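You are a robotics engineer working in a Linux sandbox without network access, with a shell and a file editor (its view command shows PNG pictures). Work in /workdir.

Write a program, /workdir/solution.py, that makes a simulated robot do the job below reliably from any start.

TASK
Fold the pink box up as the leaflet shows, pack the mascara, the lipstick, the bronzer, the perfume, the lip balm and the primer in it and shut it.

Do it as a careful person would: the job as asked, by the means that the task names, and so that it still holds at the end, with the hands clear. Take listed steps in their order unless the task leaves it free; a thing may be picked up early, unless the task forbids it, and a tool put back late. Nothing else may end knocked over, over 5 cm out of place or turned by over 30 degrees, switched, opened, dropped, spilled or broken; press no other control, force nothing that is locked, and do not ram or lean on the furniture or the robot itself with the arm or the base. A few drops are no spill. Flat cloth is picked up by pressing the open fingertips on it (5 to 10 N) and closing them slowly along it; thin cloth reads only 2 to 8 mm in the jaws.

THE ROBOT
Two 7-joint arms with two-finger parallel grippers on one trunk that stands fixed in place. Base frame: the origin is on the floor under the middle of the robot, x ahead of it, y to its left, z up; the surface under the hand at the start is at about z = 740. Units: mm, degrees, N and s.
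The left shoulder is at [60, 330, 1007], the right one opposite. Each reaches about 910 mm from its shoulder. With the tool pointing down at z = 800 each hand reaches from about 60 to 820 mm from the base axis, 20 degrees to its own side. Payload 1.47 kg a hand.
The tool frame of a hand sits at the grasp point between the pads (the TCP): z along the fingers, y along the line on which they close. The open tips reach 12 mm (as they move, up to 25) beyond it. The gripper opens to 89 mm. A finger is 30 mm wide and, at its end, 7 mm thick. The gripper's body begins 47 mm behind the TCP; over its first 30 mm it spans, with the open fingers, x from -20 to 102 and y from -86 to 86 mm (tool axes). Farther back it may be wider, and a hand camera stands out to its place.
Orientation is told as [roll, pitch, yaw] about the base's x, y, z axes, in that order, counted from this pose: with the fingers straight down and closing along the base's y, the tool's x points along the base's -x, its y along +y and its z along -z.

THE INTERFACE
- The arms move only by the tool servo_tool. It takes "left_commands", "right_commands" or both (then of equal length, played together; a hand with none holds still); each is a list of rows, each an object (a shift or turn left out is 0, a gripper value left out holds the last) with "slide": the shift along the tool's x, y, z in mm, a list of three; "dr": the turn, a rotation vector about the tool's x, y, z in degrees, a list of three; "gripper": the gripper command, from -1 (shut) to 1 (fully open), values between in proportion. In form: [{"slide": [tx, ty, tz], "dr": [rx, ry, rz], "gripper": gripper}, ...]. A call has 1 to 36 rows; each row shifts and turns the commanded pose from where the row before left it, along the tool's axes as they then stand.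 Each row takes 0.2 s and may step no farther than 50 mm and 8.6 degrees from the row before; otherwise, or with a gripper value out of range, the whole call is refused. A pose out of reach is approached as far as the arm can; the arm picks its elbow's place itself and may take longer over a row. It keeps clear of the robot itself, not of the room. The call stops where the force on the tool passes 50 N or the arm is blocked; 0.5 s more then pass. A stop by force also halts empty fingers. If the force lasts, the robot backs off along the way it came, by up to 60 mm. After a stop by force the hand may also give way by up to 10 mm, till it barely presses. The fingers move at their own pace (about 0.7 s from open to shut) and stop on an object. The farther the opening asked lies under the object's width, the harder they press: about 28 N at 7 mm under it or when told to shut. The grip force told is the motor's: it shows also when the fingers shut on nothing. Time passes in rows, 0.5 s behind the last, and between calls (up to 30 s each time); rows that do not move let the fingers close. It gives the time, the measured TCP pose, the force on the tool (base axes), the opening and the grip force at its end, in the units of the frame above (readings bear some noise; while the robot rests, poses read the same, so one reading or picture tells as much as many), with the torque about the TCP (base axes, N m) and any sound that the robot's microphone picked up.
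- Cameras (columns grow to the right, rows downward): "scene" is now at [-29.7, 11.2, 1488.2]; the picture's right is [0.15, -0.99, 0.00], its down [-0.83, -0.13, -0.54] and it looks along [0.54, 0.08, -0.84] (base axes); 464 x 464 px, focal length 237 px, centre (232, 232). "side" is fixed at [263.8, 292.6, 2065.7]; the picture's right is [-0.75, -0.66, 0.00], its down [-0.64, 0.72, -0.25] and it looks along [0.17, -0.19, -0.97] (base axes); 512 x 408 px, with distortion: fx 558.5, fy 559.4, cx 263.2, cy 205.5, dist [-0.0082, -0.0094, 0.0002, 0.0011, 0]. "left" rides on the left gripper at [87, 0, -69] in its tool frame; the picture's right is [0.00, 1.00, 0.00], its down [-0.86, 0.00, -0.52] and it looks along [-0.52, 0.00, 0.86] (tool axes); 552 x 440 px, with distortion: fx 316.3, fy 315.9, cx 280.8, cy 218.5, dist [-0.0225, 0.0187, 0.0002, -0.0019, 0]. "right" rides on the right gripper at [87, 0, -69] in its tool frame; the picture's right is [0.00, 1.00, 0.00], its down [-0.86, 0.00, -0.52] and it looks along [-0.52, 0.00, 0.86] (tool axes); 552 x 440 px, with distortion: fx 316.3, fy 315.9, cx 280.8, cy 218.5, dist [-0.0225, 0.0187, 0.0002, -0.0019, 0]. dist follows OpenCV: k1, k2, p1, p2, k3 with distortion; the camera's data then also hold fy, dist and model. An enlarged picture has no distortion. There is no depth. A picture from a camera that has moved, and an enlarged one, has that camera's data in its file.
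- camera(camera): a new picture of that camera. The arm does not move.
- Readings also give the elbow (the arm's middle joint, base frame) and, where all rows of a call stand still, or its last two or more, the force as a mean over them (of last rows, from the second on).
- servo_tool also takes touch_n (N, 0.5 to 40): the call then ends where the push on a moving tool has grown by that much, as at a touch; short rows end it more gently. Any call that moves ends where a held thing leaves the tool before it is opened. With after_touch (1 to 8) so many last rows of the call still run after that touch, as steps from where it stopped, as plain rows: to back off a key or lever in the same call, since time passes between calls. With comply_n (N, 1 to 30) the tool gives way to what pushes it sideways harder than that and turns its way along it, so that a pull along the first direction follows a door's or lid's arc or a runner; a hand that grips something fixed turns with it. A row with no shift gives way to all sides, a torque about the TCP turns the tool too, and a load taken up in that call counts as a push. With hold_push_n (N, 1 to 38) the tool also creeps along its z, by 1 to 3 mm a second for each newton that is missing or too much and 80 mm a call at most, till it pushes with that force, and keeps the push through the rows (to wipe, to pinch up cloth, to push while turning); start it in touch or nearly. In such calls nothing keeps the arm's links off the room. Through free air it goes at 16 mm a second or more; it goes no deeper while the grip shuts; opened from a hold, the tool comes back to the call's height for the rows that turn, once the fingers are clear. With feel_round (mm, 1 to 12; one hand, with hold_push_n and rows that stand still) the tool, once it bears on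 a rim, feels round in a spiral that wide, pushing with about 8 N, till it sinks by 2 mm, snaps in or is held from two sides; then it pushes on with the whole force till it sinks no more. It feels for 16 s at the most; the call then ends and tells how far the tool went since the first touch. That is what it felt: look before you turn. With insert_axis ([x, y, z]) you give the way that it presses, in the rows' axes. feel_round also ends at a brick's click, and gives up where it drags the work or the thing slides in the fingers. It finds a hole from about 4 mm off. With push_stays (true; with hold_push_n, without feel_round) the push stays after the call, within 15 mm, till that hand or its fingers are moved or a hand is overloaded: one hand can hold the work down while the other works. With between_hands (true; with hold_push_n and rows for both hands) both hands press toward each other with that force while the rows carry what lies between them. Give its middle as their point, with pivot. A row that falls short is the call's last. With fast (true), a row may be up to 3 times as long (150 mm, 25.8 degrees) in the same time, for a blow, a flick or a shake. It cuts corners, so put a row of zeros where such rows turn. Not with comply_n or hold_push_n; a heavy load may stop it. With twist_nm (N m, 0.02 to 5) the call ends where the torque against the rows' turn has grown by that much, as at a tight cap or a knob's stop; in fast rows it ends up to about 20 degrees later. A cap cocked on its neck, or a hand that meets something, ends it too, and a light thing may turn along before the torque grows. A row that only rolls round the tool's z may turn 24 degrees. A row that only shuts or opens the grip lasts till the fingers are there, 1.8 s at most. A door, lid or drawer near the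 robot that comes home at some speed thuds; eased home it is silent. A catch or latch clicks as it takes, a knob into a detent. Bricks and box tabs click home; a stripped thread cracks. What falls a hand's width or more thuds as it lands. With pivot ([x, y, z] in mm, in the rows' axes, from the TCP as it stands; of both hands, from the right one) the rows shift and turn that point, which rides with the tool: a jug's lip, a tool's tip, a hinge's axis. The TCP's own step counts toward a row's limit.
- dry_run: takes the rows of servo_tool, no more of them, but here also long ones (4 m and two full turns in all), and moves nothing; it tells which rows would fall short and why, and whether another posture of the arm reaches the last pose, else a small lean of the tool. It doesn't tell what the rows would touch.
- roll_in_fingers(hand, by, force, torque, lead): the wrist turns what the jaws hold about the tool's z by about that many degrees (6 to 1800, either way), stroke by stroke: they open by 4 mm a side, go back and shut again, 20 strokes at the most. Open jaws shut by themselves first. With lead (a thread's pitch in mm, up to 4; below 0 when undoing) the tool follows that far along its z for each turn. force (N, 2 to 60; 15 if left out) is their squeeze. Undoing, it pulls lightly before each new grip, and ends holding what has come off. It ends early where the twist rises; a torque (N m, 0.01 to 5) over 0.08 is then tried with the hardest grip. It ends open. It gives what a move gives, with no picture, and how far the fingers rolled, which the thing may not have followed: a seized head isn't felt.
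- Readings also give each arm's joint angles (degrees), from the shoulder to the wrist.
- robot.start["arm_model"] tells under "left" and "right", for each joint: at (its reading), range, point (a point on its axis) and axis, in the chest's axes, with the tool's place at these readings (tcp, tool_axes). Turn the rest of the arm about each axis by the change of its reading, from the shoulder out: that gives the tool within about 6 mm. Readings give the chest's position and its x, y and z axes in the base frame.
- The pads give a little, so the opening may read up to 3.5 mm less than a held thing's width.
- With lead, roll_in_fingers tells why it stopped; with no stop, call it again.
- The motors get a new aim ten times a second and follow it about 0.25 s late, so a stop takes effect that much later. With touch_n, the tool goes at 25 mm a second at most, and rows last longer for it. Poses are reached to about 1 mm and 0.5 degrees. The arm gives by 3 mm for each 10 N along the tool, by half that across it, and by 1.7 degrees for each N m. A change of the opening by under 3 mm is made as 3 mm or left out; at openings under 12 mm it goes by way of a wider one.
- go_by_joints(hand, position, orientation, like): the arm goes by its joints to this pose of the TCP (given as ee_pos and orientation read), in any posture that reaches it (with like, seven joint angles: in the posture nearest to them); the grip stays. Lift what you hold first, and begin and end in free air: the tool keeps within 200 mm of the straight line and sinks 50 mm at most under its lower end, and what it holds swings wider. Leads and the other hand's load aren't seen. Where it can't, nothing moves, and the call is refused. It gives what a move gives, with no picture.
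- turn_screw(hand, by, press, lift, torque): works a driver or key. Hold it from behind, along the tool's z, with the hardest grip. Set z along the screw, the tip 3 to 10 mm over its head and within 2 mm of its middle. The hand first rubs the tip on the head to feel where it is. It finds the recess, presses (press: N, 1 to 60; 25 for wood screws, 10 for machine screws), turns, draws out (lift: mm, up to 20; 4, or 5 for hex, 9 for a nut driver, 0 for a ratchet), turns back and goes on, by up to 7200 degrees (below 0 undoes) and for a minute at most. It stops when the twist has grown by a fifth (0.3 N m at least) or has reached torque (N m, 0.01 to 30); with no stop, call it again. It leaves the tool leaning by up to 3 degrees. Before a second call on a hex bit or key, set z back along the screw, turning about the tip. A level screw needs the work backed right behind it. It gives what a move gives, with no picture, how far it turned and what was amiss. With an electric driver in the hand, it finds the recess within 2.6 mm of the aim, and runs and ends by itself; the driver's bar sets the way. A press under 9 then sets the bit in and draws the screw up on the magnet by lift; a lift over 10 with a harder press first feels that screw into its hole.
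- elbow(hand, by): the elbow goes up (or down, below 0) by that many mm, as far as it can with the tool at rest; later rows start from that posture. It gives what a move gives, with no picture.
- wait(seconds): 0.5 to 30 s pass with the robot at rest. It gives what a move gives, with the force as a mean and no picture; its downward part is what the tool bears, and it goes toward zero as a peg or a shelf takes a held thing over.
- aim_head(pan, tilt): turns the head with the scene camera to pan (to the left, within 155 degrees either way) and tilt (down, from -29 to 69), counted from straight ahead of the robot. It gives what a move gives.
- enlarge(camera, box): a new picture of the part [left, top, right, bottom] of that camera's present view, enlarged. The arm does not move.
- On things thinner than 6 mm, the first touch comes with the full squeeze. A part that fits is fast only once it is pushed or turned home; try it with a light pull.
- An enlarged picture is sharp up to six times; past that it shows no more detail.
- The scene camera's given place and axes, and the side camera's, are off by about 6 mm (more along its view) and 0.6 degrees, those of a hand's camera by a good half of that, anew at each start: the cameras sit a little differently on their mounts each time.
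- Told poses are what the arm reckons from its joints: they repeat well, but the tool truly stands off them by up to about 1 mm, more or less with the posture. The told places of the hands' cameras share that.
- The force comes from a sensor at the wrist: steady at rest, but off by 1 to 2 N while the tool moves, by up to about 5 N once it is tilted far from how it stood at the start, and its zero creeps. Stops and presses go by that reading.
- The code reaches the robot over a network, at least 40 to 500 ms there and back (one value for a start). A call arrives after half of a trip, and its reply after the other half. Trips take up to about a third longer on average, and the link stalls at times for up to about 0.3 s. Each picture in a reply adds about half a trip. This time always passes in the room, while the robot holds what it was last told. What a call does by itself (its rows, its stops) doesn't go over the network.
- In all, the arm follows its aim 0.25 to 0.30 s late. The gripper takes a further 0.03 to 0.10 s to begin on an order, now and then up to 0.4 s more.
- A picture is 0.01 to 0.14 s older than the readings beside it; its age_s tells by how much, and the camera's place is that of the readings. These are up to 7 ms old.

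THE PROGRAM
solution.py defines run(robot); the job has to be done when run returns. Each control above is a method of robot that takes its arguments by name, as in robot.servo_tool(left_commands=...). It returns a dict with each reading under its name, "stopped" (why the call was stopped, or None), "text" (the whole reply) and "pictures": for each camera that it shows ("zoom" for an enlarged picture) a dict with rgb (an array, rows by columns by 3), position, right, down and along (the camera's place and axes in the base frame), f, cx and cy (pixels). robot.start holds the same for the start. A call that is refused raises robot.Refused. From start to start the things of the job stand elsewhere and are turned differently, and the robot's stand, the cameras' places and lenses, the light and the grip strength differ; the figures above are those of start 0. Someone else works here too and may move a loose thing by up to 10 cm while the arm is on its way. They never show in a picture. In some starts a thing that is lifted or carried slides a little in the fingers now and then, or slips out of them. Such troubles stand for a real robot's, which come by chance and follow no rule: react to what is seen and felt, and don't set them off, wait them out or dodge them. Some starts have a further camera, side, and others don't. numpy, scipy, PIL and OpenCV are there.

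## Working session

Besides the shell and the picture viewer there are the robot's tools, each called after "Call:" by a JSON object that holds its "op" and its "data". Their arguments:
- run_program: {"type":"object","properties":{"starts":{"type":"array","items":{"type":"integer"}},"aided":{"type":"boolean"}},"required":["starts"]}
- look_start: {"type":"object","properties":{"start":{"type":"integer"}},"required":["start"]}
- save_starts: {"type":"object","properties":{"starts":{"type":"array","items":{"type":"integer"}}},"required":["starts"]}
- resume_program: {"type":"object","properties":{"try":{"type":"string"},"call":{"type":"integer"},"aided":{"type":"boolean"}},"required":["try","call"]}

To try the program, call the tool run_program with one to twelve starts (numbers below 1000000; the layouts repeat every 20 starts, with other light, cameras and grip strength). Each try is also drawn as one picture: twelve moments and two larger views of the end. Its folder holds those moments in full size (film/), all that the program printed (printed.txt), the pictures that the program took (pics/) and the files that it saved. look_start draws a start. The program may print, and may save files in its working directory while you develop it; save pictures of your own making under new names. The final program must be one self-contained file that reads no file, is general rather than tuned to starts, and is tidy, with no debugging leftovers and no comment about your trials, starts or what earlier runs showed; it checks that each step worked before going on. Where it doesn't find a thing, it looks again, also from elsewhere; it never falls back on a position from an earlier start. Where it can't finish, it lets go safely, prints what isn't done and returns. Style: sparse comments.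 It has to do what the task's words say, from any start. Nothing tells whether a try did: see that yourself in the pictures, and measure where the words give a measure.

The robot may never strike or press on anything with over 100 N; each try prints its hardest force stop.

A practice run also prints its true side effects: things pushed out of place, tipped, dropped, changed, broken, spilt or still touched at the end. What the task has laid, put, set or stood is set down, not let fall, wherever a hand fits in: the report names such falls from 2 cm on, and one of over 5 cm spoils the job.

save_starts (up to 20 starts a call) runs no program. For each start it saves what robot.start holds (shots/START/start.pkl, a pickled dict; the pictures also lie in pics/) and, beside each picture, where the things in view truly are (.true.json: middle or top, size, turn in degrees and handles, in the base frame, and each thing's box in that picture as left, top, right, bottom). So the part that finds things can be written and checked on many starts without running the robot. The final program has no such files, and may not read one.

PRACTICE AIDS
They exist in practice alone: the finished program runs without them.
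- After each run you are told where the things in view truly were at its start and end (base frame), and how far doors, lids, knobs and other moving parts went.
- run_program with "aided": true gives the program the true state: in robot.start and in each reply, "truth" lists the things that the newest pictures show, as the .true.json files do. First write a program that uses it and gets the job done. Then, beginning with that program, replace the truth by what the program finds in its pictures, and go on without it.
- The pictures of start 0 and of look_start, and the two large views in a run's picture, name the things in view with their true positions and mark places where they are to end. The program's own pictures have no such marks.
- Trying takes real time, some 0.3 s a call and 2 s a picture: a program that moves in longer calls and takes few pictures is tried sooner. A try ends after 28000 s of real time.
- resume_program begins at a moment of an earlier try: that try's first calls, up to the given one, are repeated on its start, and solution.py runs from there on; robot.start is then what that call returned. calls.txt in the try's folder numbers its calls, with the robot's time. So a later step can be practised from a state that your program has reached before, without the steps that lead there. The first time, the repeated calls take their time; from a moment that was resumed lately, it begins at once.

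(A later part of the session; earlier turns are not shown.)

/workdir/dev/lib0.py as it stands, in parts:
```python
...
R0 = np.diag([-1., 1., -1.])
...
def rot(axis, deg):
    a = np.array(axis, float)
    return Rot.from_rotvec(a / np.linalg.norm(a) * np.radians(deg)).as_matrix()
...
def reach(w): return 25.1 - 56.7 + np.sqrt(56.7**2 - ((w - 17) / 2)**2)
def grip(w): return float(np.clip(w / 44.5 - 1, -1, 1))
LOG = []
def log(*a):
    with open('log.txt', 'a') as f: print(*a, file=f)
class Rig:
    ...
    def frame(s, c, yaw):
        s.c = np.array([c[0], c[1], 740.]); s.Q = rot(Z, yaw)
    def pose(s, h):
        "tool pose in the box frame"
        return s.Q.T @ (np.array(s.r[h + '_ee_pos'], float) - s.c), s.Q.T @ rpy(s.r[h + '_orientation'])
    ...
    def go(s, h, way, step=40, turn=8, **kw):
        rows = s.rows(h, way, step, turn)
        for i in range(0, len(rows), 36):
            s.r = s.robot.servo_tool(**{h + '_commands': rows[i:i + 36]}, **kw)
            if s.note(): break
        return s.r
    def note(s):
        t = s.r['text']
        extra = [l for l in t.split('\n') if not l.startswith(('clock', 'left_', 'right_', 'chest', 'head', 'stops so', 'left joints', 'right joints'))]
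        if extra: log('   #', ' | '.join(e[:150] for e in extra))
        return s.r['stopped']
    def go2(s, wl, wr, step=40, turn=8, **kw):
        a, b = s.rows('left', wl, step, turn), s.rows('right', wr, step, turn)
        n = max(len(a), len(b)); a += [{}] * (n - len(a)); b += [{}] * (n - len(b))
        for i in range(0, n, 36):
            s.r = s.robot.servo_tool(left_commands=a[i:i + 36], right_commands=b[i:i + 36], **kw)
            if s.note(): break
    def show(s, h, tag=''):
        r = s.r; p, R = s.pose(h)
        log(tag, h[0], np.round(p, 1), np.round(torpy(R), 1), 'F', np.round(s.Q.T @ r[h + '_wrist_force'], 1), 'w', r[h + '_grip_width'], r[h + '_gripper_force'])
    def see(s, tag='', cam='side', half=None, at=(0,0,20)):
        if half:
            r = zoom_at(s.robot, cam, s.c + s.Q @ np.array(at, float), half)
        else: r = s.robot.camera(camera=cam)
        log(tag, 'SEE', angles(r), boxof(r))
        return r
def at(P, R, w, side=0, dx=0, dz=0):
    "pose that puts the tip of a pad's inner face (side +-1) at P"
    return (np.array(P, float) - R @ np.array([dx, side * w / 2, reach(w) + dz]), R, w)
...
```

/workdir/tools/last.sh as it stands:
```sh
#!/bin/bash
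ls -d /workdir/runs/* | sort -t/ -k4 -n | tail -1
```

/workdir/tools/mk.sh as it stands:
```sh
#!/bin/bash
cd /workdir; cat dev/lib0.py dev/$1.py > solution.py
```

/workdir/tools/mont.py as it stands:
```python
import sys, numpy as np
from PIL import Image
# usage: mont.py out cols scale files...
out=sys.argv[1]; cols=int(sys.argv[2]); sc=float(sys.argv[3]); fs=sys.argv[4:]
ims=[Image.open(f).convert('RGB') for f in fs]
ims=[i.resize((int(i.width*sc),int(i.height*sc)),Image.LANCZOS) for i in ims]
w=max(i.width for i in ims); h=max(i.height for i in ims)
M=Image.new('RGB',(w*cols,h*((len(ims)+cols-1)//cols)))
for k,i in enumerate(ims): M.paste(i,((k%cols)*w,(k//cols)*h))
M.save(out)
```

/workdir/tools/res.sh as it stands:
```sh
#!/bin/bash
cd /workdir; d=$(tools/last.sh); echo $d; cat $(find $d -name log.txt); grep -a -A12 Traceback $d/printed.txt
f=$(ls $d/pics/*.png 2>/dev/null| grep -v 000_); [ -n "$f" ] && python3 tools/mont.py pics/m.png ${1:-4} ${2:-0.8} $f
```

View /workdir/pics/m.png

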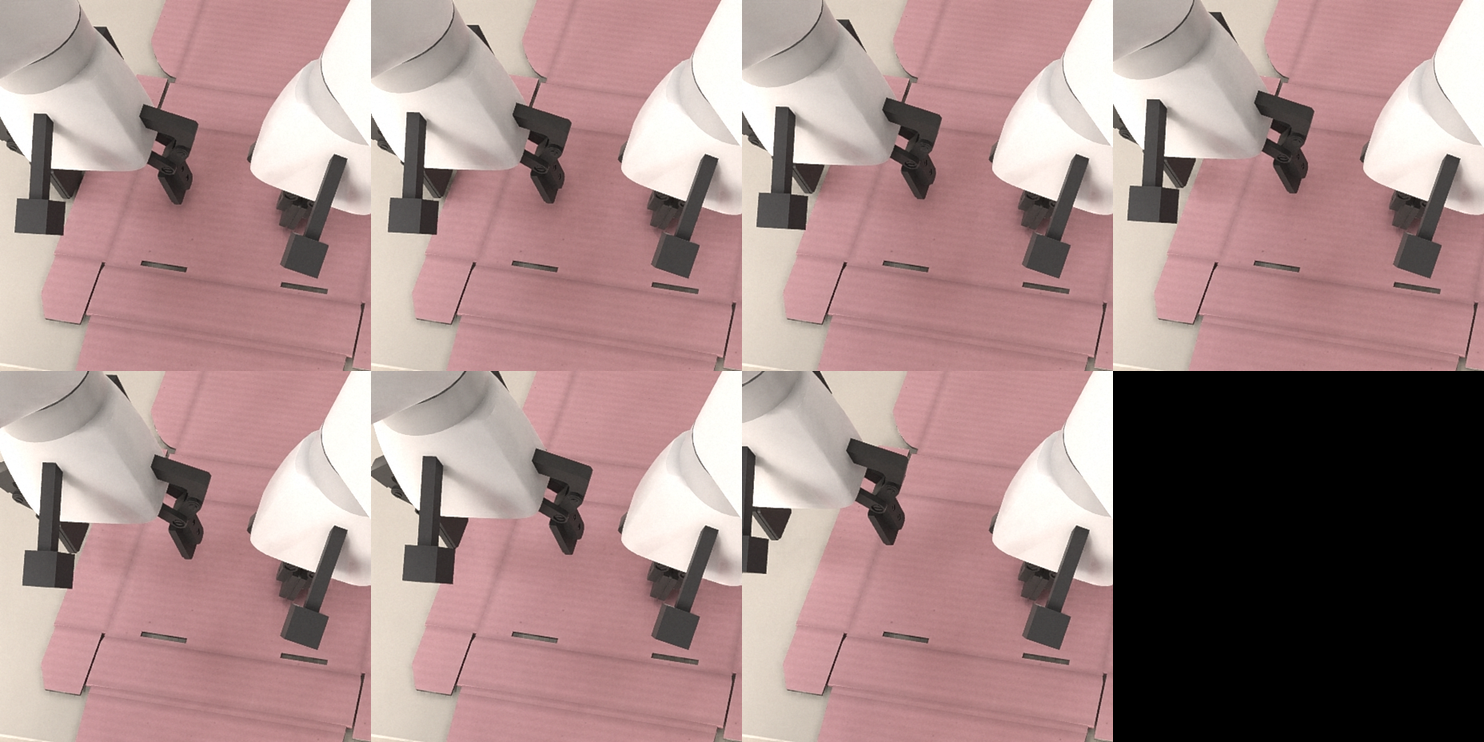

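```bash
cd /workdir; cat >> dev/lib0.py <<'EOF'
def rel(g, h, ds, **kw):
    p, R = g.pose(h)
    g.r = g.robot.servo_tool(**{h + '_commands': [{'slide': (R.T @ np.array(d, float)).tolist()} for d in ds]}, **kw); g.note()
def tipof(g, h, side=0):
    p, R = g.pose(h); w = g.r[h + '_grip_width']
    return p + R @ np.array([0, side * w / 2, reach(w)])
EOF
cat > dev/e1.py <<'EOF'
def run(robot):
    g = Rig(robot); g.frame([429.8, 180], -0.6)
    Rh = R0
    Rl = rot(X, -10) @ R0
    g.go2([at([0,155,40], Rl, 89, 1)], [at([0,-50,150], Rh, 0), at([0,-50,12], Rh, 0)])
    g.show('left'); g.show('right')
    g.go('right', [at([0,-50,0], Rh, 0)], step=2, touch_n=3); g.show('right')
    for i in range(4):
        rel(g, 'right', [[0,0,-1]]); g.show('right')
    g.go('left', [at([0,151,8], Rl, 89, 1)])
    g.go('left', [at([0,151,-4], Rl, 89, 1)], step=2, touch_n=2); g.show('left')
    log(tipof(g, 'left', 1))
    rel(g, 'left', [[0,0,0.4]]); g.show('left')
    for i in range(9):
        rel(g, 'left', [[0,-1,0]]); g.show('left', np.round(tipof(g, 'left', 1),1)); g.show('right')
    g.see('touch', 'scene', 40, (0,60,20))
    for i in range(8):
        rel(g, 'left', [[0,-0.3-0.15*i,2]]); g.show('left', np.round(tipof(g, 'left', 1),1)); g.show('right')
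    g.see('up', 'scene', 40, (0,60,20))
    g.go('left', [at([0,170,40], Rl, 89, 1)], step=10); g.show('left')
    g.see('released', 'scene', 40, (0,60,20))
EOF
tools/mk.sh e1
```

```text
(no output)
```

Call:
{"op": "run_program", "data": {"starts": [0], "aided": true}}

```text
start 0: the program ran to its end; ended at 28 s after 30 calls; force stops 0; side effects: sample box is still touched; picture: runs/007_start0/film.png
truly, at the start (base frame, mm): pink box middle [430.0, 180.0, 741.0], turned -91.0 degrees; mascara middle [505.0, -78.0, 757.0], turned -105.0 degrees; pink box inside top [431.0, 180.0, 743.0], turned -91.0 degrees; lipstick middle [582.0, -86.0, 758.0], turned -105.0 degrees; bronzer middle [425.0, -30.0, 757.0], turned -105.0 degrees; perfume middle [558.0, -177.0, 761.0], turned -105.0 degrees; lip balm middle [460.0, -163.0, 758.0], turned -105.0 degrees; primer middle [398.0, -122.0, 760.0], turned -105.0 degrees; pink box right side middle [428.0, 57.0, 741.0], turned to 0.0 degrees (shut 90.0, open 0.0); pink box back wall middle [523.0, 179.0, 741.0], turned to -0.0 degrees (shut 90.0, open 0.0); pink box right back ear middle [521.0, 56.0, 741.0], turned to 0.0 degrees (shut 90.0, open 0.0); pink box front wall middle [336.0, 181.0, 741.0], turned to -0.0 degrees (shut 90.0, open 0.0); pink box right front ear middle [333.0, 58.0, 741.0], turned to 0.0 degrees (shut 90.0, open 0.0); pink box wall top middle [311.0, 181.0, 741.0], turned to -0.0 degrees (shut 90.0, open 0.0); small work board middle [486.0, -104.0, 744.0], turned -105.0 degrees; pink box inner wall middle [287.0, 181.0, 741.0], turned to -0.0 degrees (shut 90.0, open 0.0)
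truly, at the end (base frame, mm): pink box middle [431.0, 179.0, 741.0], turned -90.0 degrees; mascara middle [505.0, -78.0, 757.0], turned -105.0 degrees; pink box inside top [432.0, 179.0, 743.0], turned -90.0 degrees; lipstick middle [582.0, -86.0, 758.0], turned -105.0 degrees; bronzer middle [425.0, -30.0, 757.0], turned -105.0 degrees; perfume middle [558.0, -177.0, 761.0], turned -105.0 degrees; lip balm middle [460.0, -163.0, 758.0], turned -105.0 degrees; primer middle [398.0, -122.0, 760.0], turned -105.0 degrees; pink box left side middle [431.0, 302.0, 741.0], turned to -0.0 degrees (shut 90.0, open 0.0); pink box right side middle [430.0, 56.0, 742.0], turned to 0.0 degrees (shut 90.0, open 0.0); pink box back wall middle [524.0, 178.0, 742.0], turned to 0.0 degrees (shut 90.0, open 0.0); pink box front wall middle [337.0, 180.0, 742.0], turned to 0.0 degrees (shut 90.0, open 0.0); pink box left back ear middle [524.0, 301.0, 742.0], turned to 0.0 degrees (shut 90.0, open 0.0); pink box left front ear middle [336.0, 303.0, 742.0], turned to 0.0 degrees (shut 90.0, open 0.0); pink box right back ear middle [522.0, 56.0, 742.0], turned to 0.0 degrees (shut 90.0, open 0.0); pink box right front ear middle [334.0, 57.0, 742.0], turned to 0.0 degrees (shut 90.0, open 0.0)
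truly, parts that move: pink box right side turns from 90 (shut) to 0 (open) degrees: 0 at the start, 0 to 0 on the way, 0 at the end; pink box back wall turns from 90 (shut) to 0 (open) degrees: -0 at the start, -0 to -0 on the way, 0 at the end; pink box right back ear turns from 90 (shut) to 0 (open) degrees: 0 at the start, 0 to 0 on the way, 0 at the end; pink box front wall turns from 90 (shut) to 0 (open) degrees: -0 at the start, -0 to -0 on the way, 0 at the end; pink box right front ear turns from 90 (shut) to 0 (open) degrees: 0 at the start, 0 to 0 on the way, 0 at the end; pink box wall top turns from 90 (shut) to 0 (open) degrees: -0 at the start, -0 to -0 on the way, -0 at the end; pink box inner wall turns from 90 (shut) to 0 (open) degrees: -0 at the start, -0 to -0 on the way, -0 at the end; pink box left side turns from 90 (shut) to 0 (open) degrees: 0 at the start, 0 to 0 on the way, -0 at the end
```

```bash
cd /workdir; tools/res.sh
```

```text
/workdir/runs/007_start0
 l [  0.2 113.2  59.3] [-10.1  -0.3  -0.2] F [0.1 0.5 0.1] w 88.8 0.1
 r [ -0.1 -50.4  36.2] [-0.   0.1  0.1] F [ 0.3 -0.1  0.3] w 0.0 19.0
   # stopped in row 6 (right hand): the force on the tool changed by as much as was asked; the commanded pose now lies on the row's line, as far along as t
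 r [  0.2 -50.2  27.3] [0.  0.  0.1] F [ 0.  -0.1  0.2] w 0.0 22.5
 r [  0.3 -50.   27.2] [0.1 0.  0.1] F [-0.3 -0.6  2.2] w 0.0 22.3
 r [  0.3 -50.   27.2] [0.  0.  0.1] F [-0.9 -1.1  4.1] w 0.0 22.2
 r [  0.3 -49.9  27.1] [0.  0.  0.1] F [-1.6 -2.   6.1] w 0.0 22.5
 r [  0.6 -49.6  27.1] [0.1 0.  0.1] F [-1.9 -2.6  7.5] w 0.0 22.1
   # stopped in row 6 (left hand): the force on the tool changed by as much as was asked; the commanded pose now lies on the row's line, as far along as th
 l [  0.2 109.3  20.8] [-10.1   0.2   0.3] F [-0.   0.1  0.1] w 88.8 0.0
[-1.31632884e-01  1.50863875e+02  9.17121953e-01]
 l [ -0.  109.3  20.7] [-10.1   0.2   0.2] F [-0.1  0.1  0.3] w 88.8 0.0
[ -0.2 150.    1. ] l [1.000e-01 1.085e+02 2.100e+01] [-10.2   0.2   0.2] F [-0.   0.2 -0.3] w 88.8 0.1
 r [  0.8 -49.4  27.3] [0.  0.  0.1] F [-0.2 -0.3  0.4] w 0.0 22.1
[ -0.8 148.6   0.8] l [ -0.6 107.1  20.8] [-10.2   0.2   0.2] F [-0.1  0.2 -0.3] w 88.8 0.0
 r [  0.8 -49.4  27.3] [0.  0.  0.1] F [-0.2 -0.2  0.4] w 0.0 22.2
[ -0.8 147.6   1. ] l [ -0.6 106.1  21. ] [-10.2   0.2   0.2] F [0.2 0.3 0. ] w 88.8 0.0
 r [  0.8 -49.4  27.3] [0.  0.  0.1] F [-0.3 -0.3  0.5] w 0.0 22.7
[ -0.4 146.7   1.1] l [ -0.2 105.2  21.1] [-10.2   0.2   0.2] F [0.2 0.4 0. ] w 88.8 0.1
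 r [  0.8 -49.4  27.3] [0.  0.  0.1] F [-0.3 -0.3  0.4] w 0.0 22.0
[ -0.4 145.7   1. ] l [ -0.2 104.2  21. ] [-10.2   0.2   0.2] F [-0.   0.4  0. ] w 88.8 0.0
 r [  0.8 -49.4  27.3] [0.  0.  0.1] F [-0.2 -0.2  0.5] w 0.0 22.5
[1.000e-01 1.447e+02 9.000e-01] l [  0.3 103.2  20.9] [-10.2   0.2   0.2] F [-0.2  0.9 -0.3] w 88.8 0.3
 r [  0.8 -49.4  27.3] [0.  0.  0.1] F [-0.3 -0.3  0.5] w 0.0 21.9
[ -0.4 143.8   1.6] l [ -0.2 102.2  21.5] [-10.1   0.1   0.2] F [0.5 0.5 1.5] w 88.8 0.4
 r [  0.8 -49.4  27.3] [0.  0.  0.1] F [-0.1 -0.   0.6] w 0.0 21.6
[ -0.5 143.7   1.8] l [ -0.2 102.   21.4] [-9.7  0.2  0.3] F [-0.6  1.4  3.3] w 88.8 0.2
 r [  0.8 -49.4  27.3] [0.  0.  0.1] F [-0.1 -0.2  0.7] w 0.0 21.8
[ -0.2 142.6   2.4] l [  0.  100.9  21.9] [-9.6  0.1  0.3] F [0.4 1.9 3.2] w 88.8 0.2
 r [  0.7 -49.3  27.3] [0.  0.  0.1] F [-0.3  0.1  0.6] w 0.0 22.2
touch SEE bwall=-0 fwall=0 Lbear=0 Lfear=0 Lside=-0 Rbear=0 Rfear=0 Rside=0 [([431.0, 179.0, 742.0], -90.0, 0)]
[ -1.6 141.5   3.1] l [-1.3 99.9 22.8] [-9.9  0.2  0.2] F [-0.   0.8  0.7] w 88.8 0.1
 r [  0.8 -49.4  27.3] [0.  0.  0.1] F [-0.2 -0.3  0.5] w 0.0 21.6
[-1.000e-01  1.407e+02  5.300e+00] l [ 0.1 99.1 25.1] [-10.    0.1   0.2] F [0.2 0.3 0.2] w 88.8 0.0
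 r [  0.8 -49.4  27.3] [0.  0.  0.1] F [-0.5 -0.3  0.3] w 0.0 21.5
[ -0.2 140.7   6.8] l [ 0.1 99.1 26.6] [-10.    0.2   0.2] F [-0.   0.2 -0.2] w 88.8 0.0
 r [  0.8 -49.3  27.3] [0.  0.  0.1] F [-0.5 -0.1  0.7] w 0.0 22.0
[ -1.1 139.6   8.7] l [-0.9 98.  28.5] [-10.    0.2   0.2] F [ 0.1  0.3 -0.2] w 88.8 0.0
 r [  0.8 -49.3  27.3] [0.  0.  0.1] F [-0.2 -0.1  0.5] w 0.0 22.1
[ -1.  139.   10.6] l [-0.8 97.4 30.4] [-10.    0.2   0.2] F [ 0.1  0.3 -0.2] w 88.8 0.0
 r [  0.8 -49.4  27.3] [0.  0.  0.1] F [0.1 0.  0.3] w 0.0 22.3
[ -0.7 137.8  12.9] l [-0.5 96.2 32.7] [-10.    0.1   0.2] F [-0.1  0.3 -0.2] w 88.8 0.1
 r [  0.8 -49.4  27.3] [0.  0.  0.1] F [ 0.  -0.4  0.8] w 0.0 22.2
[ -0.4 136.8  15.1] l [-0.2 95.2 34.9] [-10.    0.1   0.2] F [-0.   0.4 -0.2] w 88.8 0.0
 r [  0.8 -49.4  27.3] [0.  0.  0.1] F [-0.2 -0.2  0.7] w 0.0 21.9
[-1.000e-01  1.356e+02  1.740e+01] l [ 0.1 94.  37.2] [-10.    0.1   0.2] F [ 0.2  0.4 -0.1] w 88.8 0.0
 r [  0.8 -49.4  27.3] [0.  0.  0.1] F [-0.2 -0.   0.5] w 0.0 22.5
up SEE bwall=-0 fwall=0 Lbear=0 Lfear=0 Lside=-0 Rbear=0 Rfear=0 Rside=0 [([430.0, 179.0, 742.0], -90.0, 0)]
 l [ -0.2 128.   59.3] [-10.    0.1   0.2] F [-0.2  0.6 -0.4] w 88.8 0.0
released SEE bwall=0 fwall=0 Lbear=0 Lfear=0 Lside=-0 Rbear=0 Rfear=0 Rside=0 [([431.0, 179.0, 741.0], -90.0, 0)]
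```

```bash
cd /workdir; sed -i 's/^LOG = \[\]/np.set_printoptions(suppress=True, precision=1)/' dev/lib0.py; sed -i "s/if extra: log('   #', ' | '.join(e\[:150\] for e in extra))/extra = [e for e in extra if 'changed by as much as was asked' not in e]\n        if extra: log('   #', ' | '.join(e[:200] for e in extra))/" dev/lib0.py
cat > dev/e1.py <<'EOF'
def run(robot):
    g = Rig(robot); g.frame([429.8, 180], -0.6)
    Rh = R0
    g.go2([at([0,165,40], R0, 0)], [at([0,-60,150], Rh, 0), at([0,-60,12], Rh, 0)])
    g.go('right', [at([0,-60,0], Rh, 0)], step=2, touch_n=3); g.show('right')
    g.r = robot.servo_tool(right_commands=[{}]*4, hold_push_n=20, push_stays=True); g.note(); g.show('right')
    g.see('held')
    cands = [('inner3', rot(X,-3)@R0, 89, 1, 0), ('outer0', R0, 0, 0, 6.5), ('outer-6', rot(X,-6)@R0, 0, 0, 6.5), ('side0', rot(Z,90)@R0, 0, 0, 16),
             ('side-25', rot(X,25)@rot(Z,90)@R0, 0, 0, 15), ('corner', rot(Z,45)@R0, 0, 0, 16)]
    for name, R, w, side, off in cands:
        log('=====', name)
        g.go('left', [at([0,152+off,25], R, w, side), at([0,152+off,12], R, w, side)])
        g.go('left', [at([0,152+off,-4], R, w, side)], step=2, touch_n=2); g.show('left')
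        rel(g, 'left', [[0,-1,0]]*4); g.show('left', tipof(g, 'left', side))
        for i in range(9):
            rel(g, 'left', [[0,-1,0]]); g.show('left', tipof(g, 'left', side))
            if (g.Q.T @ g.r['left_wrist_force'])[1] > 5: break
        rel(g, 'left', [[0,-0.1,1]]*4); g.show('left', tipof(g, 'left', side))
        rel(g, 'left', [[0,-0.4,1]]*4); g.show('left', tipof(g, 'left', side))
        g.see('up', 'side')
        rel(g, 'left', [[0,5,2]]*4)
EOF
tools/mk.sh e1
```

```text
(no output)
```

Call:
{"op": "run_program", "data": {"starts": [0], "aided": true}}

```text
start 0: the program ran to its end; ended at 90 s after 78 calls; force stops 0; side effects: sample box is still touched; picture: runs/008_start0/film.png
truly, at the start (base frame, mm): pink box middle [430.0, 180.0, 741.0], turned -91.0 degrees; mascara middle [505.0, -78.0, 757.0], turned -105.0 degrees; pink box inside top [431.0, 180.0, 743.0], turned -91.0 degrees; lipstick middle [582.0, -86.0, 758.0], turned -105.0 degrees; bronzer middle [425.0, -30.0, 757.0], turned -105.0 degrees; perfume middle [558.0, -177.0, 761.0], turned -105.0 degrees; lip balm middle [460.0, -163.0, 758.0], turned -105.0 degrees; primer middle [398.0, -122.0, 760.0], turned -105.0 degrees; pink box right side middle [428.0, 57.0, 741.0], turned to 0.0 degrees (shut 90.0, open 0.0); pink box back wall middle [523.0, 179.0, 741.0], turned to -0.0 degrees (shut 90.0, open 0.0); pink box right back ear middle [521.0, 56.0, 741.0], turned to 0.0 degrees (shut 90.0, open 0.0); pink box front wall middle [336.0, 181.0, 741.0], turned to -0.0 degrees (shut 90.0, open 0.0); pink box right front ear middle [333.0, 58.0, 741.0], turned to 0.0 degrees (shut 90.0, open 0.0); pink box wall top middle [311.0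, 181.0, 741.0], turned to -0.0 degrees (shut 90.0, open 0.0); small work board middle [486.0, -104.0, 744.0], turned -105.0 degrees; pink box inner wall middle [287.0, 181.0, 741.0], turned to -0.0 degrees (shut 90.0, open 0.0)
truly, at the end (base frame, mm): pink box middle [432.0, 183.0, 741.0], turned -90.0 degrees; mascara middle [505.0, -78.0, 757.0], turned -105.0 degrees; pink box inside top [434.0, 183.0, 743.0], turned -90.0 degrees; lipstick middle [582.0, -86.0, 758.0], turned -105.0 degrees; bronzer middle [425.0, -30.0, 757.0], turned -105.0 degrees; perfume middle [558.0, -177.0, 761.0], turned -105.0 degrees; lip balm middle [460.0, -163.0, 758.0], turned -105.0 degrees; primer middle [398.0, -122.0, 760.0], turned -105.0 degrees; pink box left side middle [433.0, 306.0, 742.0], turned to 0.0 degrees (shut 90.0, open 0.0); pink box right side middle [431.0, 60.0, 742.0], turned to 0.0 degrees (shut 90.0, open 0.0); pink box left front ear middle [338.0, 307.0, 742.0], turned to 0.0 degrees (shut 90.0, open 0.0); pink box left back ear middle [526.0, 305.0, 742.0], turned to 0.0 degrees (shut 90.0, open 0.0); pink box back wall middle [525.0, 182.0, 741.0], turned to 0.0 degrees (shut 90.0, open 0.0); pink box right back ear middle [524.0, 59.0, 742.0], turned to 0.0 degrees (shut 90.0, open 0.0); pink box front wall middle [339.0, 184.0, 742.0], turned to 0.0 degrees (shut 90.0, open 0.0); pink box right front ear middle [336.0, 61.0, 742.0], turned to 0.0 degrees (shut 90.0, open 0.0)
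truly, parts that move: pink box right side turns from 90 (shut) to 0 (open) degrees: 0 at the start, 0 to 0 on the way, 0 at the end; pink box back wall turns from 90 (shut) to 0 (open) degrees: -0 at the start, -0 to -0 on the way, 0 at the end; pink box right back ear turns from 90 (shut) to 0 (open) degrees: 0 at the start, 0 to 0 on the way, 0 at the end; pink box front wall turns from 90 (shut) to 0 (open) degrees: -0 at the start, -0 to -0 on the way, 0 at the end; pink box right front ear turns from 90 (shut) to 0 (open) degrees: 0 at the start, 0 to 0 on the way, 0 at the end; pink box wall top turns from 90 (shut) to 0 (open) degrees: -0 at the start, -0 to -0 on the way, -0 at the end; pink box inner wall turns from 90 (shut) to 0 (open) degrees: -0 at the start, -0 to -0 on the way, -0 at the end; pink box left side turns from 90 (shut) to 0 (open) degrees: 0 at the start, 0 to 10.4 on the way, 0 at the end
```

```bash
cd /workdir; tools/res.sh | sed 's/ l \[.*\] F / F /'
```

```text
/workdir/runs/008_start0
 r [ -0.1 -60.1  27.3] [0.1 0.1 0.1] F [-0.2 -0.1  0.6] w 0.0 22.5
 r [  1.2 -58.5  26.9] [ 0.4 -0.1  0.1] F [-5.3 -6.9 21.9] w 0.0 22.0
held SEE bwall=0 fwall=0 Lbear=0 Lfear=0 Lside=0 Rbear=0 Rfear=0 Rside=0 [([431.0, 182.0, 741.0], -91.0, 0)]
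===== inner3
 F [-0.1 -0.   0. ] w 88.8 0.0
[ -0.1 148.4   0.4] F [-0.3  0.5  1.3] w 88.8 0.1
[ -0.6 147.2   0.1] F [-0.   0.1  0. ] w 88.8 0.0
[ -0.4 146.9   0.1] F [ 0.5  2.6 -0.5] w 88.8 0.7
[ -0.3 146.9   0.2] F [ 0.1  4.6 -0.3] w 88.8 0.1
[ -0.4 146.8   0.1] F [-0.9  5.9  0.3] w 88.8 0.3
[ -0.1 146.6   3.8] F [-0.1  6.1 -0.5] w 88.8 0.9
[ -0.1 146.3   7.4] F [ 0.5  9.2 -1.2] w 89.3 0.2
up SEE bwall=0 fwall=0 Lbear=0 Lfear=0 Lside=9.5 Rbear=0 Rfear=0 Rside=0 [([431.0, 182.0, 741.0], -91.0, 0)]
===== outer0
 F [-0.1 -0.2  0. ] w 0.0 22.0
[ -0.2 154.5   0.1] F [0.1 0.2 0. ] w 0.0 22.7
[ -0.2 153.6   0.6] F [-0.1  0.6  1.8] w 0.0 21.8
[ -0.2 153.7  -0.1] F [-0.1  3.2  1.8] w 0.0 23.0
[ -0.2 153.5   0. ] F [0.2 4.4 0.2] w 0.0 22.5
[ -0.1 153.4   0. ] F [-0.5  6.2  0.2] w 0.0 22.6
[ -0.1 153.    3.2] F [-0.3  6.6 -1.2] w 0.0 22.9
[ -0.1 152.4   6.6] F [-0.3  6.9 -1.8] w 0.0 22.5
up SEE bwall=0 fwall=0 Lbear=0 Lfear=0 Lside=9.2 Rbear=0 Rfear=0 Rside=0 [([432.0, 182.0, 741.0], -91.0, 0)]
===== outer-6
 F [-0.2  0.3 -0.2] w 0.0 22.8
[ -0.8 154.7   0.3] F [-0.2  0.4 -0.2] w 0.0 23.0
[  0.4 153.9   0.4] F [0.1 0.6 0. ] w 0.0 22.5
[  0.3 153.    1.3] F [-0.1  1.2  2.1] w 0.0 22.8
[  0.1 152.5   1.6] F [0.9 2.2 3.4] w 0.0 22.8
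[  0.4 152.    1.5] F [-0.2  3.7  5.8] w 0.0 22.4
[  0.6 150.9   1.9] F [-0.3  3.3  5.5] w 0.0 22.5
[  0.7 150.1   2. ] F [-0.5  3.6  6.2] w 0.0 22.6
[  0.7 149.3   2.3] F [-0.6  3.5  6.4] w 0.0 22.6
[  0.8 148.    2.5] F [-0.   2.9  5.1] w 0.0 22.8
[  0.8 146.7   2.4] F [-0.1  3.2  5.8] w 0.0 22.6
[ -0.3 144.8   4. ] F [-0.2  0.1 -0.2] w 0.0 22.4
[ -0.1 143.1   8.2] F [-0.2  0.3 -0.2] w 0.0 22.5
up SEE bwall=0 fwall=0 Lbear=0 Lfear=0 Lside=-0 Rbear=0 Rfear=0 Rside=0 [([432.0, 183.0, 741.0], -90.0, 0)]
===== side0
 F [-0.3  0.1 -0.3] w 0.0 22.2
[  0.2 164.9  -0.2] F [-0.   0.2  0. ] w 0.0 23.0
[  0.1 163.5   0.3] F [-0.3  0.2 -0.1] w 0.0 22.9
[  0.3 163.1   0. ] F [-0.7  1.3  1.5] w 0.0 23.1
[  0.2 163.1   0.1] F [ 0.3  2.9 -0.2] w 0.0 21.8
[  0.2 163.1   0.4] F [-0.3  4.8 -0.1] w 0.0 22.0
[  0.2 163.1   0. ] F [-1.2  6.5  1.6] w 0.0 21.5
[  0.3 162.4   2.8] F [ 0.1  6.4 -1.2] w 0.0 21.9
[  0.2 162.2   6.9] F [-0.2  9.1 -2. ] w 0.0 21.9
up SEE bwall=0 fwall=0 Lbear=0 Lfear=0 Lside=9.5 Rbear=0 Rfear=-0 Rside=0 [([432.0, 183.0, 741.0], -90.0, 0)]
===== side-25
 F [-0.5 -0.4  0.1] w 0.0 22.4
[  0.5 162.9   6.5] F [-0.6 -0.5  0.1] w 0.0 22.4
[  0.6 163.1   6.3] F [-0.4  0.1  1.9] w 0.0 21.9
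[  0.5 162.9   6.4] F [-0.3  2.   0.3] w 0.0 21.9
[  0.3 162.8   6.5] F [0.1 3.6 0.3] w 0.0 22.3
[  0.3 162.8   6.4] F [-1.2  5.   3.4] w 0.0 21.5
[  0.3 162.8   6.5] F [0.4 6.6 2.5] w 0.0 21.9
[  0.1 157.3   9.5] F [-0.3 -0.4 -0.1] w 0.0 22.5
[  0.1 156.6  13.7] F [-0.6 -0.5 -0.1] w 0.0 22.2
up SEE bwall=0 fwall=0 Lbear=0 Lfear=0 Lside=-0 Rbear=0 Rfear=-0 Rside=0 [([432.0, 183.0, 741.0], -90.0, 0)]
===== corner
 F [-0.2  0.1 -0.1] w 0.0 22.5
[ -0.2 164.3   0.1] F [-0.2 -0.  -0.4] w 0.0 22.5
[  0.  163.6   0.3] F [-0.   0.8  0.5] w 0.0 22.1
[ -0.2 163.1   0.1] F [ 0.2  2.3 -0.6] w 0.0 22.7
[ -0.3 162.4   0.2] F [-0.2  4.3 -0.7] w 0.0 23.1
[ -0.2 162.3   0. ] F [-0.2  4.9 -0.6] w 0.0 22.2
[ -0.2 161.9   0.2] F [-0.4  6.2 -0.7] w 0.0 22.3
[  0.1 161.6   3.4] F [-0.1  6.6 -1.4] w 0.0 22.5
[ -0.1 160.8   7.4] F [-0.2  7.8 -1.9] w 0.0 23.1
up SEE bwall=0 fwall=0 Lbear=0 Lfear=0 Lside=10.4 Rbear=0 Rfear=-0 Rside=0 [([432.0, 183.0, 741.0], -90.0, 0)]
```

```bash
cd /workdir; cat > dev/e1.py <<'EOF'
def run(robot):
    g = Rig(robot); g.frame([429.8, 180], -0.6)
    Rh = R0
    R = rot(Z,-90)@R0
    log(R)
    g.go2([at([0,170,40], R, 0)], [at([0,-70,150], Rh, 0), at([0,-70,12], Rh, 0)])
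    g.go('right', [at([0,-70,0], Rh, 0)], step=2, touch_n=3); g.show('right')
    g.r = robot.servo_tool(right_commands=[{}]*4, hold_push_n=20, push_stays=True); g.note(); g.show('right')
    g.frame([431, 181.6], -0.6)
    off = 16
    g.go('left', [at([0,149+off,8], R, 0)])
    g.go('left', [at([0,149+off,-4], R, 0)], step=2, touch_n=2); g.show('left')
    g.go('left', [at([0,143.5+off,0], R, 0)], step=1); g.show('left', tipof(g, 'left'))
    H = 101.5; L = 44
    def arc(a): return at([0, H + off + L*np.cos(np.radians(a)) + 1.5*np.sin(np.radians(a)) - 1.0, min(L*np.sin(np.radians(a))*0.9, 24)], R, 0)
    g.go('left', [arc(a) for a in (3, 6, 9, 12, 15, 20)], step=5); g.show('left', tipof(g, 'left')); g.see('20')
    for a in (30, 45):
        g.go('left', [arc(a)], step=3); g.show('left', tipof(g, 'left')); g.see(a)
    for v in (122, 112, 103, 97, 90, 80):
        if v < 122:
            g.go('left', [at([0, v+off, 24], R, 0)], step=3); g.show('left', tipof(g, 'left')); g.see(v)
        g.go('left', [at([0, 150+off, 8 if v > 110 else 20], R, 0)], step=8); g.see('released')
    g.r = robot.wait(seconds=10); g.see('10 s')
    g.r = robot.wait(seconds=30); g.see('40 s')
EOF
tools/mk.sh e1
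```

```text
(no output)
```

Call:
{"op": "run_program", "data": {"starts": [0], "aided": true}}

```text
start 0: the program ran to its end; ended at 95 s after 44 calls; force stops 0; side effects: sample box is still touched; picture: runs/009_start0/film.png
truly, at the start (base frame, mm): pink box middle [430.0, 180.0, 741.0], turned -91.0 degrees; mascara middle [505.0, -78.0, 757.0], turned -105.0 degrees; pink box inside top [431.0, 180.0, 743.0], turned -91.0 degrees; lipstick middle [582.0, -86.0, 758.0], turned -105.0 degrees; bronzer middle [425.0, -30.0, 757.0], turned -105.0 degrees; perfume middle [558.0, -177.0, 761.0], turned -105.0 degrees; lip balm middle [460.0, -163.0, 758.0], turned -105.0 degrees; primer middle [398.0, -122.0, 760.0], turned -105.0 degrees; pink box right side middle [428.0, 57.0, 741.0], turned to 0.0 degrees (shut 90.0, open 0.0); pink box back wall middle [523.0, 179.0, 741.0], turned to -0.0 degrees (shut 90.0, open 0.0); pink box right back ear middle [521.0, 56.0, 741.0], turned to 0.0 degrees (shut 90.0, open 0.0); pink box front wall middle [336.0, 181.0, 741.0], turned to -0.0 degrees (shut 90.0, open 0.0); pink box right front ear middle [333.0, 58.0, 741.0], turned to 0.0 degrees (shut 90.0, open 0.0); pink box wall top middle [311.0, 181.0, 741.0], turned to -0.0 degrees (shut 90.0, open 0.0); small work board middle [486.0, -104.0, 744.0], turned -105.0 degrees; pink box inner wall middle [287.0, 181.0, 741.0], turned to -0.0 degrees (shut 90.0, open 0.0)
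truly, at the end (base frame, mm): pink box middle [432.0, 183.0, 741.0], turned -90.0 degrees; mascara middle [505.0, -78.0, 757.0], turned -105.0 degrees; pink box inside top [433.0, 183.0, 743.0], turned -90.0 degrees; lipstick middle [582.0, -86.0, 758.0], turned -105.0 degrees; bronzer middle [425.0, -30.0, 757.0], turned -105.0 degrees; perfume middle [558.0, -177.0, 761.0], turned -105.0 degrees; lip balm middle [460.0, -163.0, 758.0], turned -105.0 degrees; primer middle [398.0, -122.0, 760.0], turned -105.0 degrees; pink box right side middle [431.0, 60.0, 742.0], turned to 0.0 degrees (shut 90.0, open 0.0); pink box right back ear middle [524.0, 60.0, 742.0], turned to 0.0 degrees (shut 90.0, open 0.0); pink box right front ear middle [336.0, 61.0, 742.0], turned to -0.0 degrees (shut 90.0, open 0.0); pink box left side middle [432.0, 307.0, 742.0], turned to 0.0 degrees (shut 90.0, open 0.0); pink box back wall middle [525.0, 183.0, 741.0], turned to 0.0 degrees (shut 90.0, open 0.0); pink box front wall middle [338.0, 184.0, 742.0], turned to 0.0 degrees (shut 90.0, open 0.0); pink box left front ear middle [337.0, 307.0, 742.0], turned to -0.0 degrees (shut 90.0, open 0.0); pink box wall top middle [314.0, 184.0, 742.0], turned to -0.0 degrees (shut 90.0, open 0.0)
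truly, parts that move: pink box right side turns from 90 (shut) to 0 (open) degrees: 0 at the start, 0 to 0 on the way, 0 at the end; pink box back wall turns from 90 (shut) to 0 (open) degrees: -0 at the start, -0 to -0 on the way, 0 at the end; pink box right back ear turns from 90 (shut) to 0 (open) degrees: 0 at the start, 0 to 0 on the way, 0 at the end; pink box front wall turns from 90 (shut) to 0 (open) degrees: -0 at the start, -0 to -0 on the way, 0 at the end; pink box right front ear turns from 90 (shut) to 0 (open) degrees: 0 at the start, 0 to 0 on the way, -0 at the end; pink box wall top turns from 90 (shut) to 0 (open) degrees: -0 at the start, -0 to -0 on the way, -0 at the end; pink box inner wall turns from 90 (shut) to 0 (open) degrees: -0 at the start, -0 to -0 on the way, -0 at the end; pink box left side turns from 90 (shut) to 0 (open) degrees: 0 at the start, 0 to 0 on the way, 0 at the end
```

```bash
cd /workdir; tools/res.sh | sed 's/ l \[.*\] F / F /'
```

```text
/workdir/runs/009_start0
[[-0.  1.  0.]
 [ 1.  0.  0.]
 [ 0.  0. -1.]]
   # left hand out of reach, approached as far as the arm can: row 9 (row 9: joint 2, 7 at its end (1 is at the shoulder); short by 24.0 mm and 7.0 degrees)
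 r [  0.4 -70.   27.4] [ 0.1  0.  -0.1] F [0.1 0.1 0.6] w 0.0 22.4
 r [  1.5 -68.2  27. ] [ 0.4 -0.2 -0.1] F [-3.8 -4.9 19.2] w 0.0 22.2
   # left hand out of reach, approached as far as the arm can: row 1 (row 1: joint 2, 7 at its end (1 is at the shoulder); short by 30.0 mm and 7.0 degrees)
   # left hand out of reach, approached as far as the arm can: row 2 (row 2: joint 2, 7 at its end (1 is at the shoulder); short by 3.0 mm and 1.0 degrees)
   # left hand out of reach, approached as far as the arm can: row 2 (row 2: joint 2, 7 at its end (1 is at the shoulder); short by 3.0 mm and 1.0 degrees)
 F [-0.2 -0.   0.1] w 0.0 22.5
   # left hand out of reach, approached as far as the arm can: row 4 (row 4: joint 2, 7 at its end (1 is at the shoulder); short by 3.0 mm and 1.0 degrees)
   # left hand out of reach, approached as far as the arm can: row 16 (row 16: joint 2, 7 at its end (1 is at the shoulder); short by 3.0 mm and 1.0 degrees)
   # left hand out of reach, approached as far as the arm can: row 4 (row 4: joint 2, 7 at its end (1 is at the shoulder); short by 3.0 mm and 1.0 degrees)
   # left hand out of reach, approached as far as the arm can: row 4 (row 4: joint 2, 7 at its end (1 is at the shoulder); short by 3.0 mm and 1.0 degrees)
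[-10.5  93.9  96.5] F [-0.2 -0.2  0. ] w 0.0 22.8
   # left hand out of reach, approached as far as the arm can: row 1 (row 1: joint 2, 7 at its end (1 is at the shoulder); short by 5.0 mm and 1.0 degrees)
[-10.8  93.6  95.7] F [-0.3  0.1  0.1] w 0.0 22.4
20 SEE bwall=0 fwall=0 Lfear=0 Lside=0 Rbear=0 Rfear=0 Rside=0 walltop=-0 [([431.0, 182.0, 741.0], -90.0, 0)]
[-34.1  90.2  82.1] F [-0.3 -0.1  0.1] w 0.0 22.6
30 SEE bwall=0 fwall=0 Lfear=0 Lside=0 Rbear=0 Rfear=0 Rside=0 walltop=-0 [([431.0, 182.0, 741.0], -90.0, 0)]
   # left hand out of reach, approached as far as the arm can: row 1 (row 1: joint 2, 7 at its end (1 is at the shoulder); short by 3.0 mm and 1.0 degrees)
[-34.2  90.2  82.3] F [-0.2 -0.1  0. ] w 0.0 22.5
45 SEE bwall=0 fwall=0 Lfear=0 Lside=0 Rbear=0 Rfear=0 Rside=0 walltop=-0 [([431.0, 182.0, 741.0], -90.0, 0)]
   # left hand out of reach, approached as far as the arm can: row 1 (row 1: joint 2, 7 at its end (1 is at the shoulder); short by 7.0 mm and 2.0 degrees)
released SEE bwall=0 fwall=0 Lfear=0 Lside=0 Rbear=0 Rfear=0 Rside=0 walltop=-0 [([431.0, 182.0, 741.0], -90.0, 0)]
   # left hand out of reach, approached as far as the arm can: row 1 (row 1: joint 2, 7 at its end (1 is at the shoulder); short by 3.0 mm and 1.0 degrees)
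[-34.6  89.8  81.9] F [-0.1 -0.1  0.1] w 0.0 22.9
112 SEE bwall=0 fwall=0 Lfear=0 Lside=0 Rbear=0 Rfear=0 Rside=0 walltop=-0 [([431.0, 182.0, 741.0], -90.0, 0)]
   # left hand out of reach, approached as far as the arm can: row 1 (row 1: joint 2, 7 at its end (1 is at the shoulder); short by 7.0 mm and 2.0 degrees)
released SEE bwall=0 fwall=0 Lfear=0 Lside=0 Rbear=0 Rfear=0 Rside=0 walltop=-0 [([431.0, 182.0, 741.0], -90.0, 0)]
   # left hand out of reach, approached as far as the arm can: row 1 (row 1: joint 2, 7 at its end (1 is at the shoulder); short by 3.0 mm and 1.0 degrees)
[-35.1  89.6  80.9] F [ 0.1 -0.1 -0.1] w 0.0 22.2
103 SEE bwall=0 fwall=0 Lfear=0 Lside=0 Rbear=0 Rfear=0 Rside=0 walltop=-0 [([431.0, 182.0, 741.0], -90.0, 0)]
   # left hand out of reach, approached as far as the arm can: row 1 (row 1: joint 2, 7 at its end (1 is at the shoulder); short by 7.0 mm and 2.0 degrees)
released SEE bwall=0 fwall=0 Lfear=0 Lside=0 Rbear=0 Rfear=0 Rside=0 walltop=-0 [([431.0, 183.0, 741.0], -90.0, 0)]
   # left hand out of reach, approached as far as the arm can: row 1 (row 1: joint 2, 7 at its end (1 is at the shoulder); short by 3.0 mm and 1.0 degrees)
[-36.1  88.4  80. ] F [-0.   0.1 -0.4] w 0.0 22.8
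97 SEE bwall=0 fwall=0 Lfear=0 Lside=0 Rbear=0 Rfear=0 Rside=0 walltop=-0 [([431.0, 183.0, 741.0], -90.0, 0)]
   # left hand out of reach, approached as far as the arm can: row 1 (row 1: joint 2, 7 at its end (1 is at the shoulder); short by 8.0 mm and 2.0 degrees)
released SEE bwall=0 fwall=0 Lfear=0 Lside=0 Rbear=0 Rfear=0 Rside=0 walltop=-0 [([431.0, 183.0, 741.0], -90.0, 0)]
   # left hand out of reach, approached as far as the arm can: row 1 (row 1: joint 2, 7 at its end (1 is at the shoulder); short by 3.0 mm and 1.0 degrees)
[-36.1  87.2  80.3] F [-0.3  0.1 -0.2] w 0.0 23.4
90 SEE bwall=0 fwall=0 Lfear=0 Lside=0 Rbear=0 Rfear=0 Rside=0 walltop=-0 [([431.0, 183.0, 741.0], -90.0, 0)]
   # left hand out of reach, approached as far as the arm can: row 1 (row 1: joint 2, 7 at its end (1 is at the shoulder); short by 8.0 mm and 2.0 degrees)
released SEE bwall=0 fwall=0 Lfear=0 Lside=0 Rbear=0 Rfear=0 Rside=0 walltop=-0 [([431.0, 183.0, 741.0], -90.0, 0)]
   # left hand out of reach, approached as far as the arm can: row 8 (row 8: joint 2, 7 at its end (1 is at the shoulder); short by 3.0 mm and 1.0 degrees)
[-37.1  81.2  76.8] F [-0.2 -0.   0.1] w 0.0 22.7
80 SEE bwall=0 fwall=0 Lfear=0 Lside=0 Rbear=0 Rfear=0 Rside=0 walltop=-0 [([431.0, 183.0, 741.0], -90.0, 0)]
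   # left hand out of reach, approached as far as the arm can: row 1 (row 1: joint 2, 7 at its end (1 is at the shoulder); short by 8.0 mm and 2.0 degrees)
released SEE bwall=0 fwall=0 Lfear=0 Lside=0 Rbear=0 Rfear=0 Rside=0 walltop=-0 [([431.0, 183.0, 741.0], -90.0, 0)]
10 s SEE bwall=0 fwall=0 Lfear=0 Lside=0 Rbear=0 Rfear=0 Rside=0 walltop=-0 [([431.0, 183.0, 741.0], -90.0, 0)]
40 s SEE bwall=0 fwall=0 Lfear=-0 Lside=0 Rbear=0 Rfear=-0 Rside=0 walltop=-0 [([432.0, 183.0, 741.0], -90.0, 0)]
```

```bash
cd /workdir; python3 - <<'EOF'
s=open('dev/e1.py').read()
s=s.replace("    g.go2([at([0,170,40], R, 0)],","    g.go('left', [at([0,170,200], rot(Z,a)@R0, 0) for a in (0,90,180,270)])\n    g.go2([at([0,170,40], R, 0)],")
open('dev/e1.py','w').write(s)
s=open('dev/lib0.py').read()
s=s.replace("        return s.r['stopped']","        if 'out of reach' in t: raise SystemExit\n        return s.r['stopped']").replace("raise SystemExit","raise RuntimeError('out of reach')")
open('dev/lib0.py','w').write(s)
EOF
tools/mk.sh e1
```

```text
(no output)
```

Call:
{"op": "run_program", "data": {"starts": [0], "aided": true}}

```text
start 0: the program ran to its end; ended at 101 s after 40 calls; force stops 0; side effects: sample box is still touched; picture: runs/010_start0/film.png
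truly, at the start (base frame, mm): pink box middle [430.0, 180.0, 741.0], turned -91.0 degrees; mascara middle [505.0, -78.0, 757.0], turned -105.0 degrees; pink box inside top [431.0, 180.0, 743.0], turned -91.0 degrees; lipstick middle [582.0, -86.0, 758.0], turned -105.0 degrees; bronzer middle [425.0, -30.0, 757.0], turned -105.0 degrees; perfume middle [558.0, -177.0, 761.0], turned -105.0 degrees; lip balm middle [460.0, -163.0, 758.0], turned -105.0 degrees; primer middle [398.0, -122.0, 760.0], turned -105.0 degrees; pink box right side middle [428.0, 57.0, 741.0], turned to 0.0 degrees (shut 90.0, open 0.0); pink box back wall middle [523.0, 179.0, 741.0], turned to -0.0 degrees (shut 90.0, open 0.0); pink box right back ear middle [521.0, 56.0, 741.0], turned to 0.0 degrees (shut 90.0, open 0.0); pink box front wall middle [336.0, 181.0, 741.0], turned to -0.0 degrees (shut 90.0, open 0.0); pink box right front ear middle [333.0, 58.0, 741.0], turned to 0.0 degrees (shut 90.0, open 0.0); pink box wall top middle [311.0, 181.0, 741.0], turned to -0.0 degrees (shut 90.0, open 0.0); small work board middle [486.0, -104.0, 744.0], turned -105.0 degrees; pink box inner wall middle [287.0, 181.0, 741.0], turned to -0.0 degrees (shut 90.0, open 0.0)
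truly, at the end (base frame, mm): pink box middle [432.0, 184.0, 741.0], turned -90.0 degrees; mascara middle [505.0, -78.0, 757.0], turned -105.0 degrees; pink box inside top [434.0, 184.0, 743.0], turned -90.0 degrees; lipstick middle [582.0, -86.0, 758.0], turned -105.0 degrees; bronzer middle [425.0, -30.0, 757.0], turned -105.0 degrees; perfume middle [558.0, -177.0, 761.0], turned -105.0 degrees; lip balm middle [460.0, -163.0, 758.0], turned -105.0 degrees; primer middle [398.0, -122.0, 760.0], turned -105.0 degrees; pink box right side middle [431.0, 61.0, 742.0], turned to 0.0 degrees (shut 90.0, open 0.0); pink box left side middle [433.0, 307.0, 742.0], turned to 1.4 degrees (shut 90.0, open 0.0); pink box right back ear middle [524.0, 61.0, 742.0], turned to 0.0 degrees (shut 90.0, open 0.0); pink box left back ear middle [525.0, 306.0, 742.0], turned to 0.0 degrees (shut 90.0, open 0.0); pink box left front ear middle [337.0, 307.0, 742.0], turned to -0.0 degrees (shut 90.0, open 0.0); pink box right front ear middle [336.0, 61.0, 742.0], turned to -0.0 degrees (shut 90.0, open 0.0); pink box back wall middle [525.0, 183.0, 741.0], turned to 0.0 degrees (shut 90.0, open 0.0); pink box front wall middle [339.0, 184.0, 742.0], turned to 0.0 degrees (shut 90.0, open 0.0)
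truly, parts that move: pink box right side turns from 90 (shut) to 0 (open) degrees: 0 at the start, 0 to 0 on the way, 0 at the end; pink box back wall turns from 90 (shut) to 0 (open) degrees: -0 at the start, -0 to -0 on the way, 0 at the end; pink box right back ear turns from 90 (shut) to 0 (open) degrees: 0 at the start, 0 to 0 on the way, 0 at the end; pink box front wall turns from 90 (shut) to 0 (open) degrees: -0 at the start, -0 to -0 on the way, 0 at the end; pink box right front ear turns from 90 (shut) to 0 (open) degrees: 0 at the start, 0 to 0 on the way, -0 at the end; pink box wall top turns from 90 (shut) to 0 (open) degrees: -0 at the start, -0 to -0 on the way, -0 at the end; pink box inner wall turns from 90 (shut) to 0 (open) degrees: -0 at the start, -0 to -0 on the way, -0 at the end; pink box left side turns from 90 (shut) to 0 (open) degrees: 0 at the start, 0 to 1.4 on the way, 1.4 at the end
```

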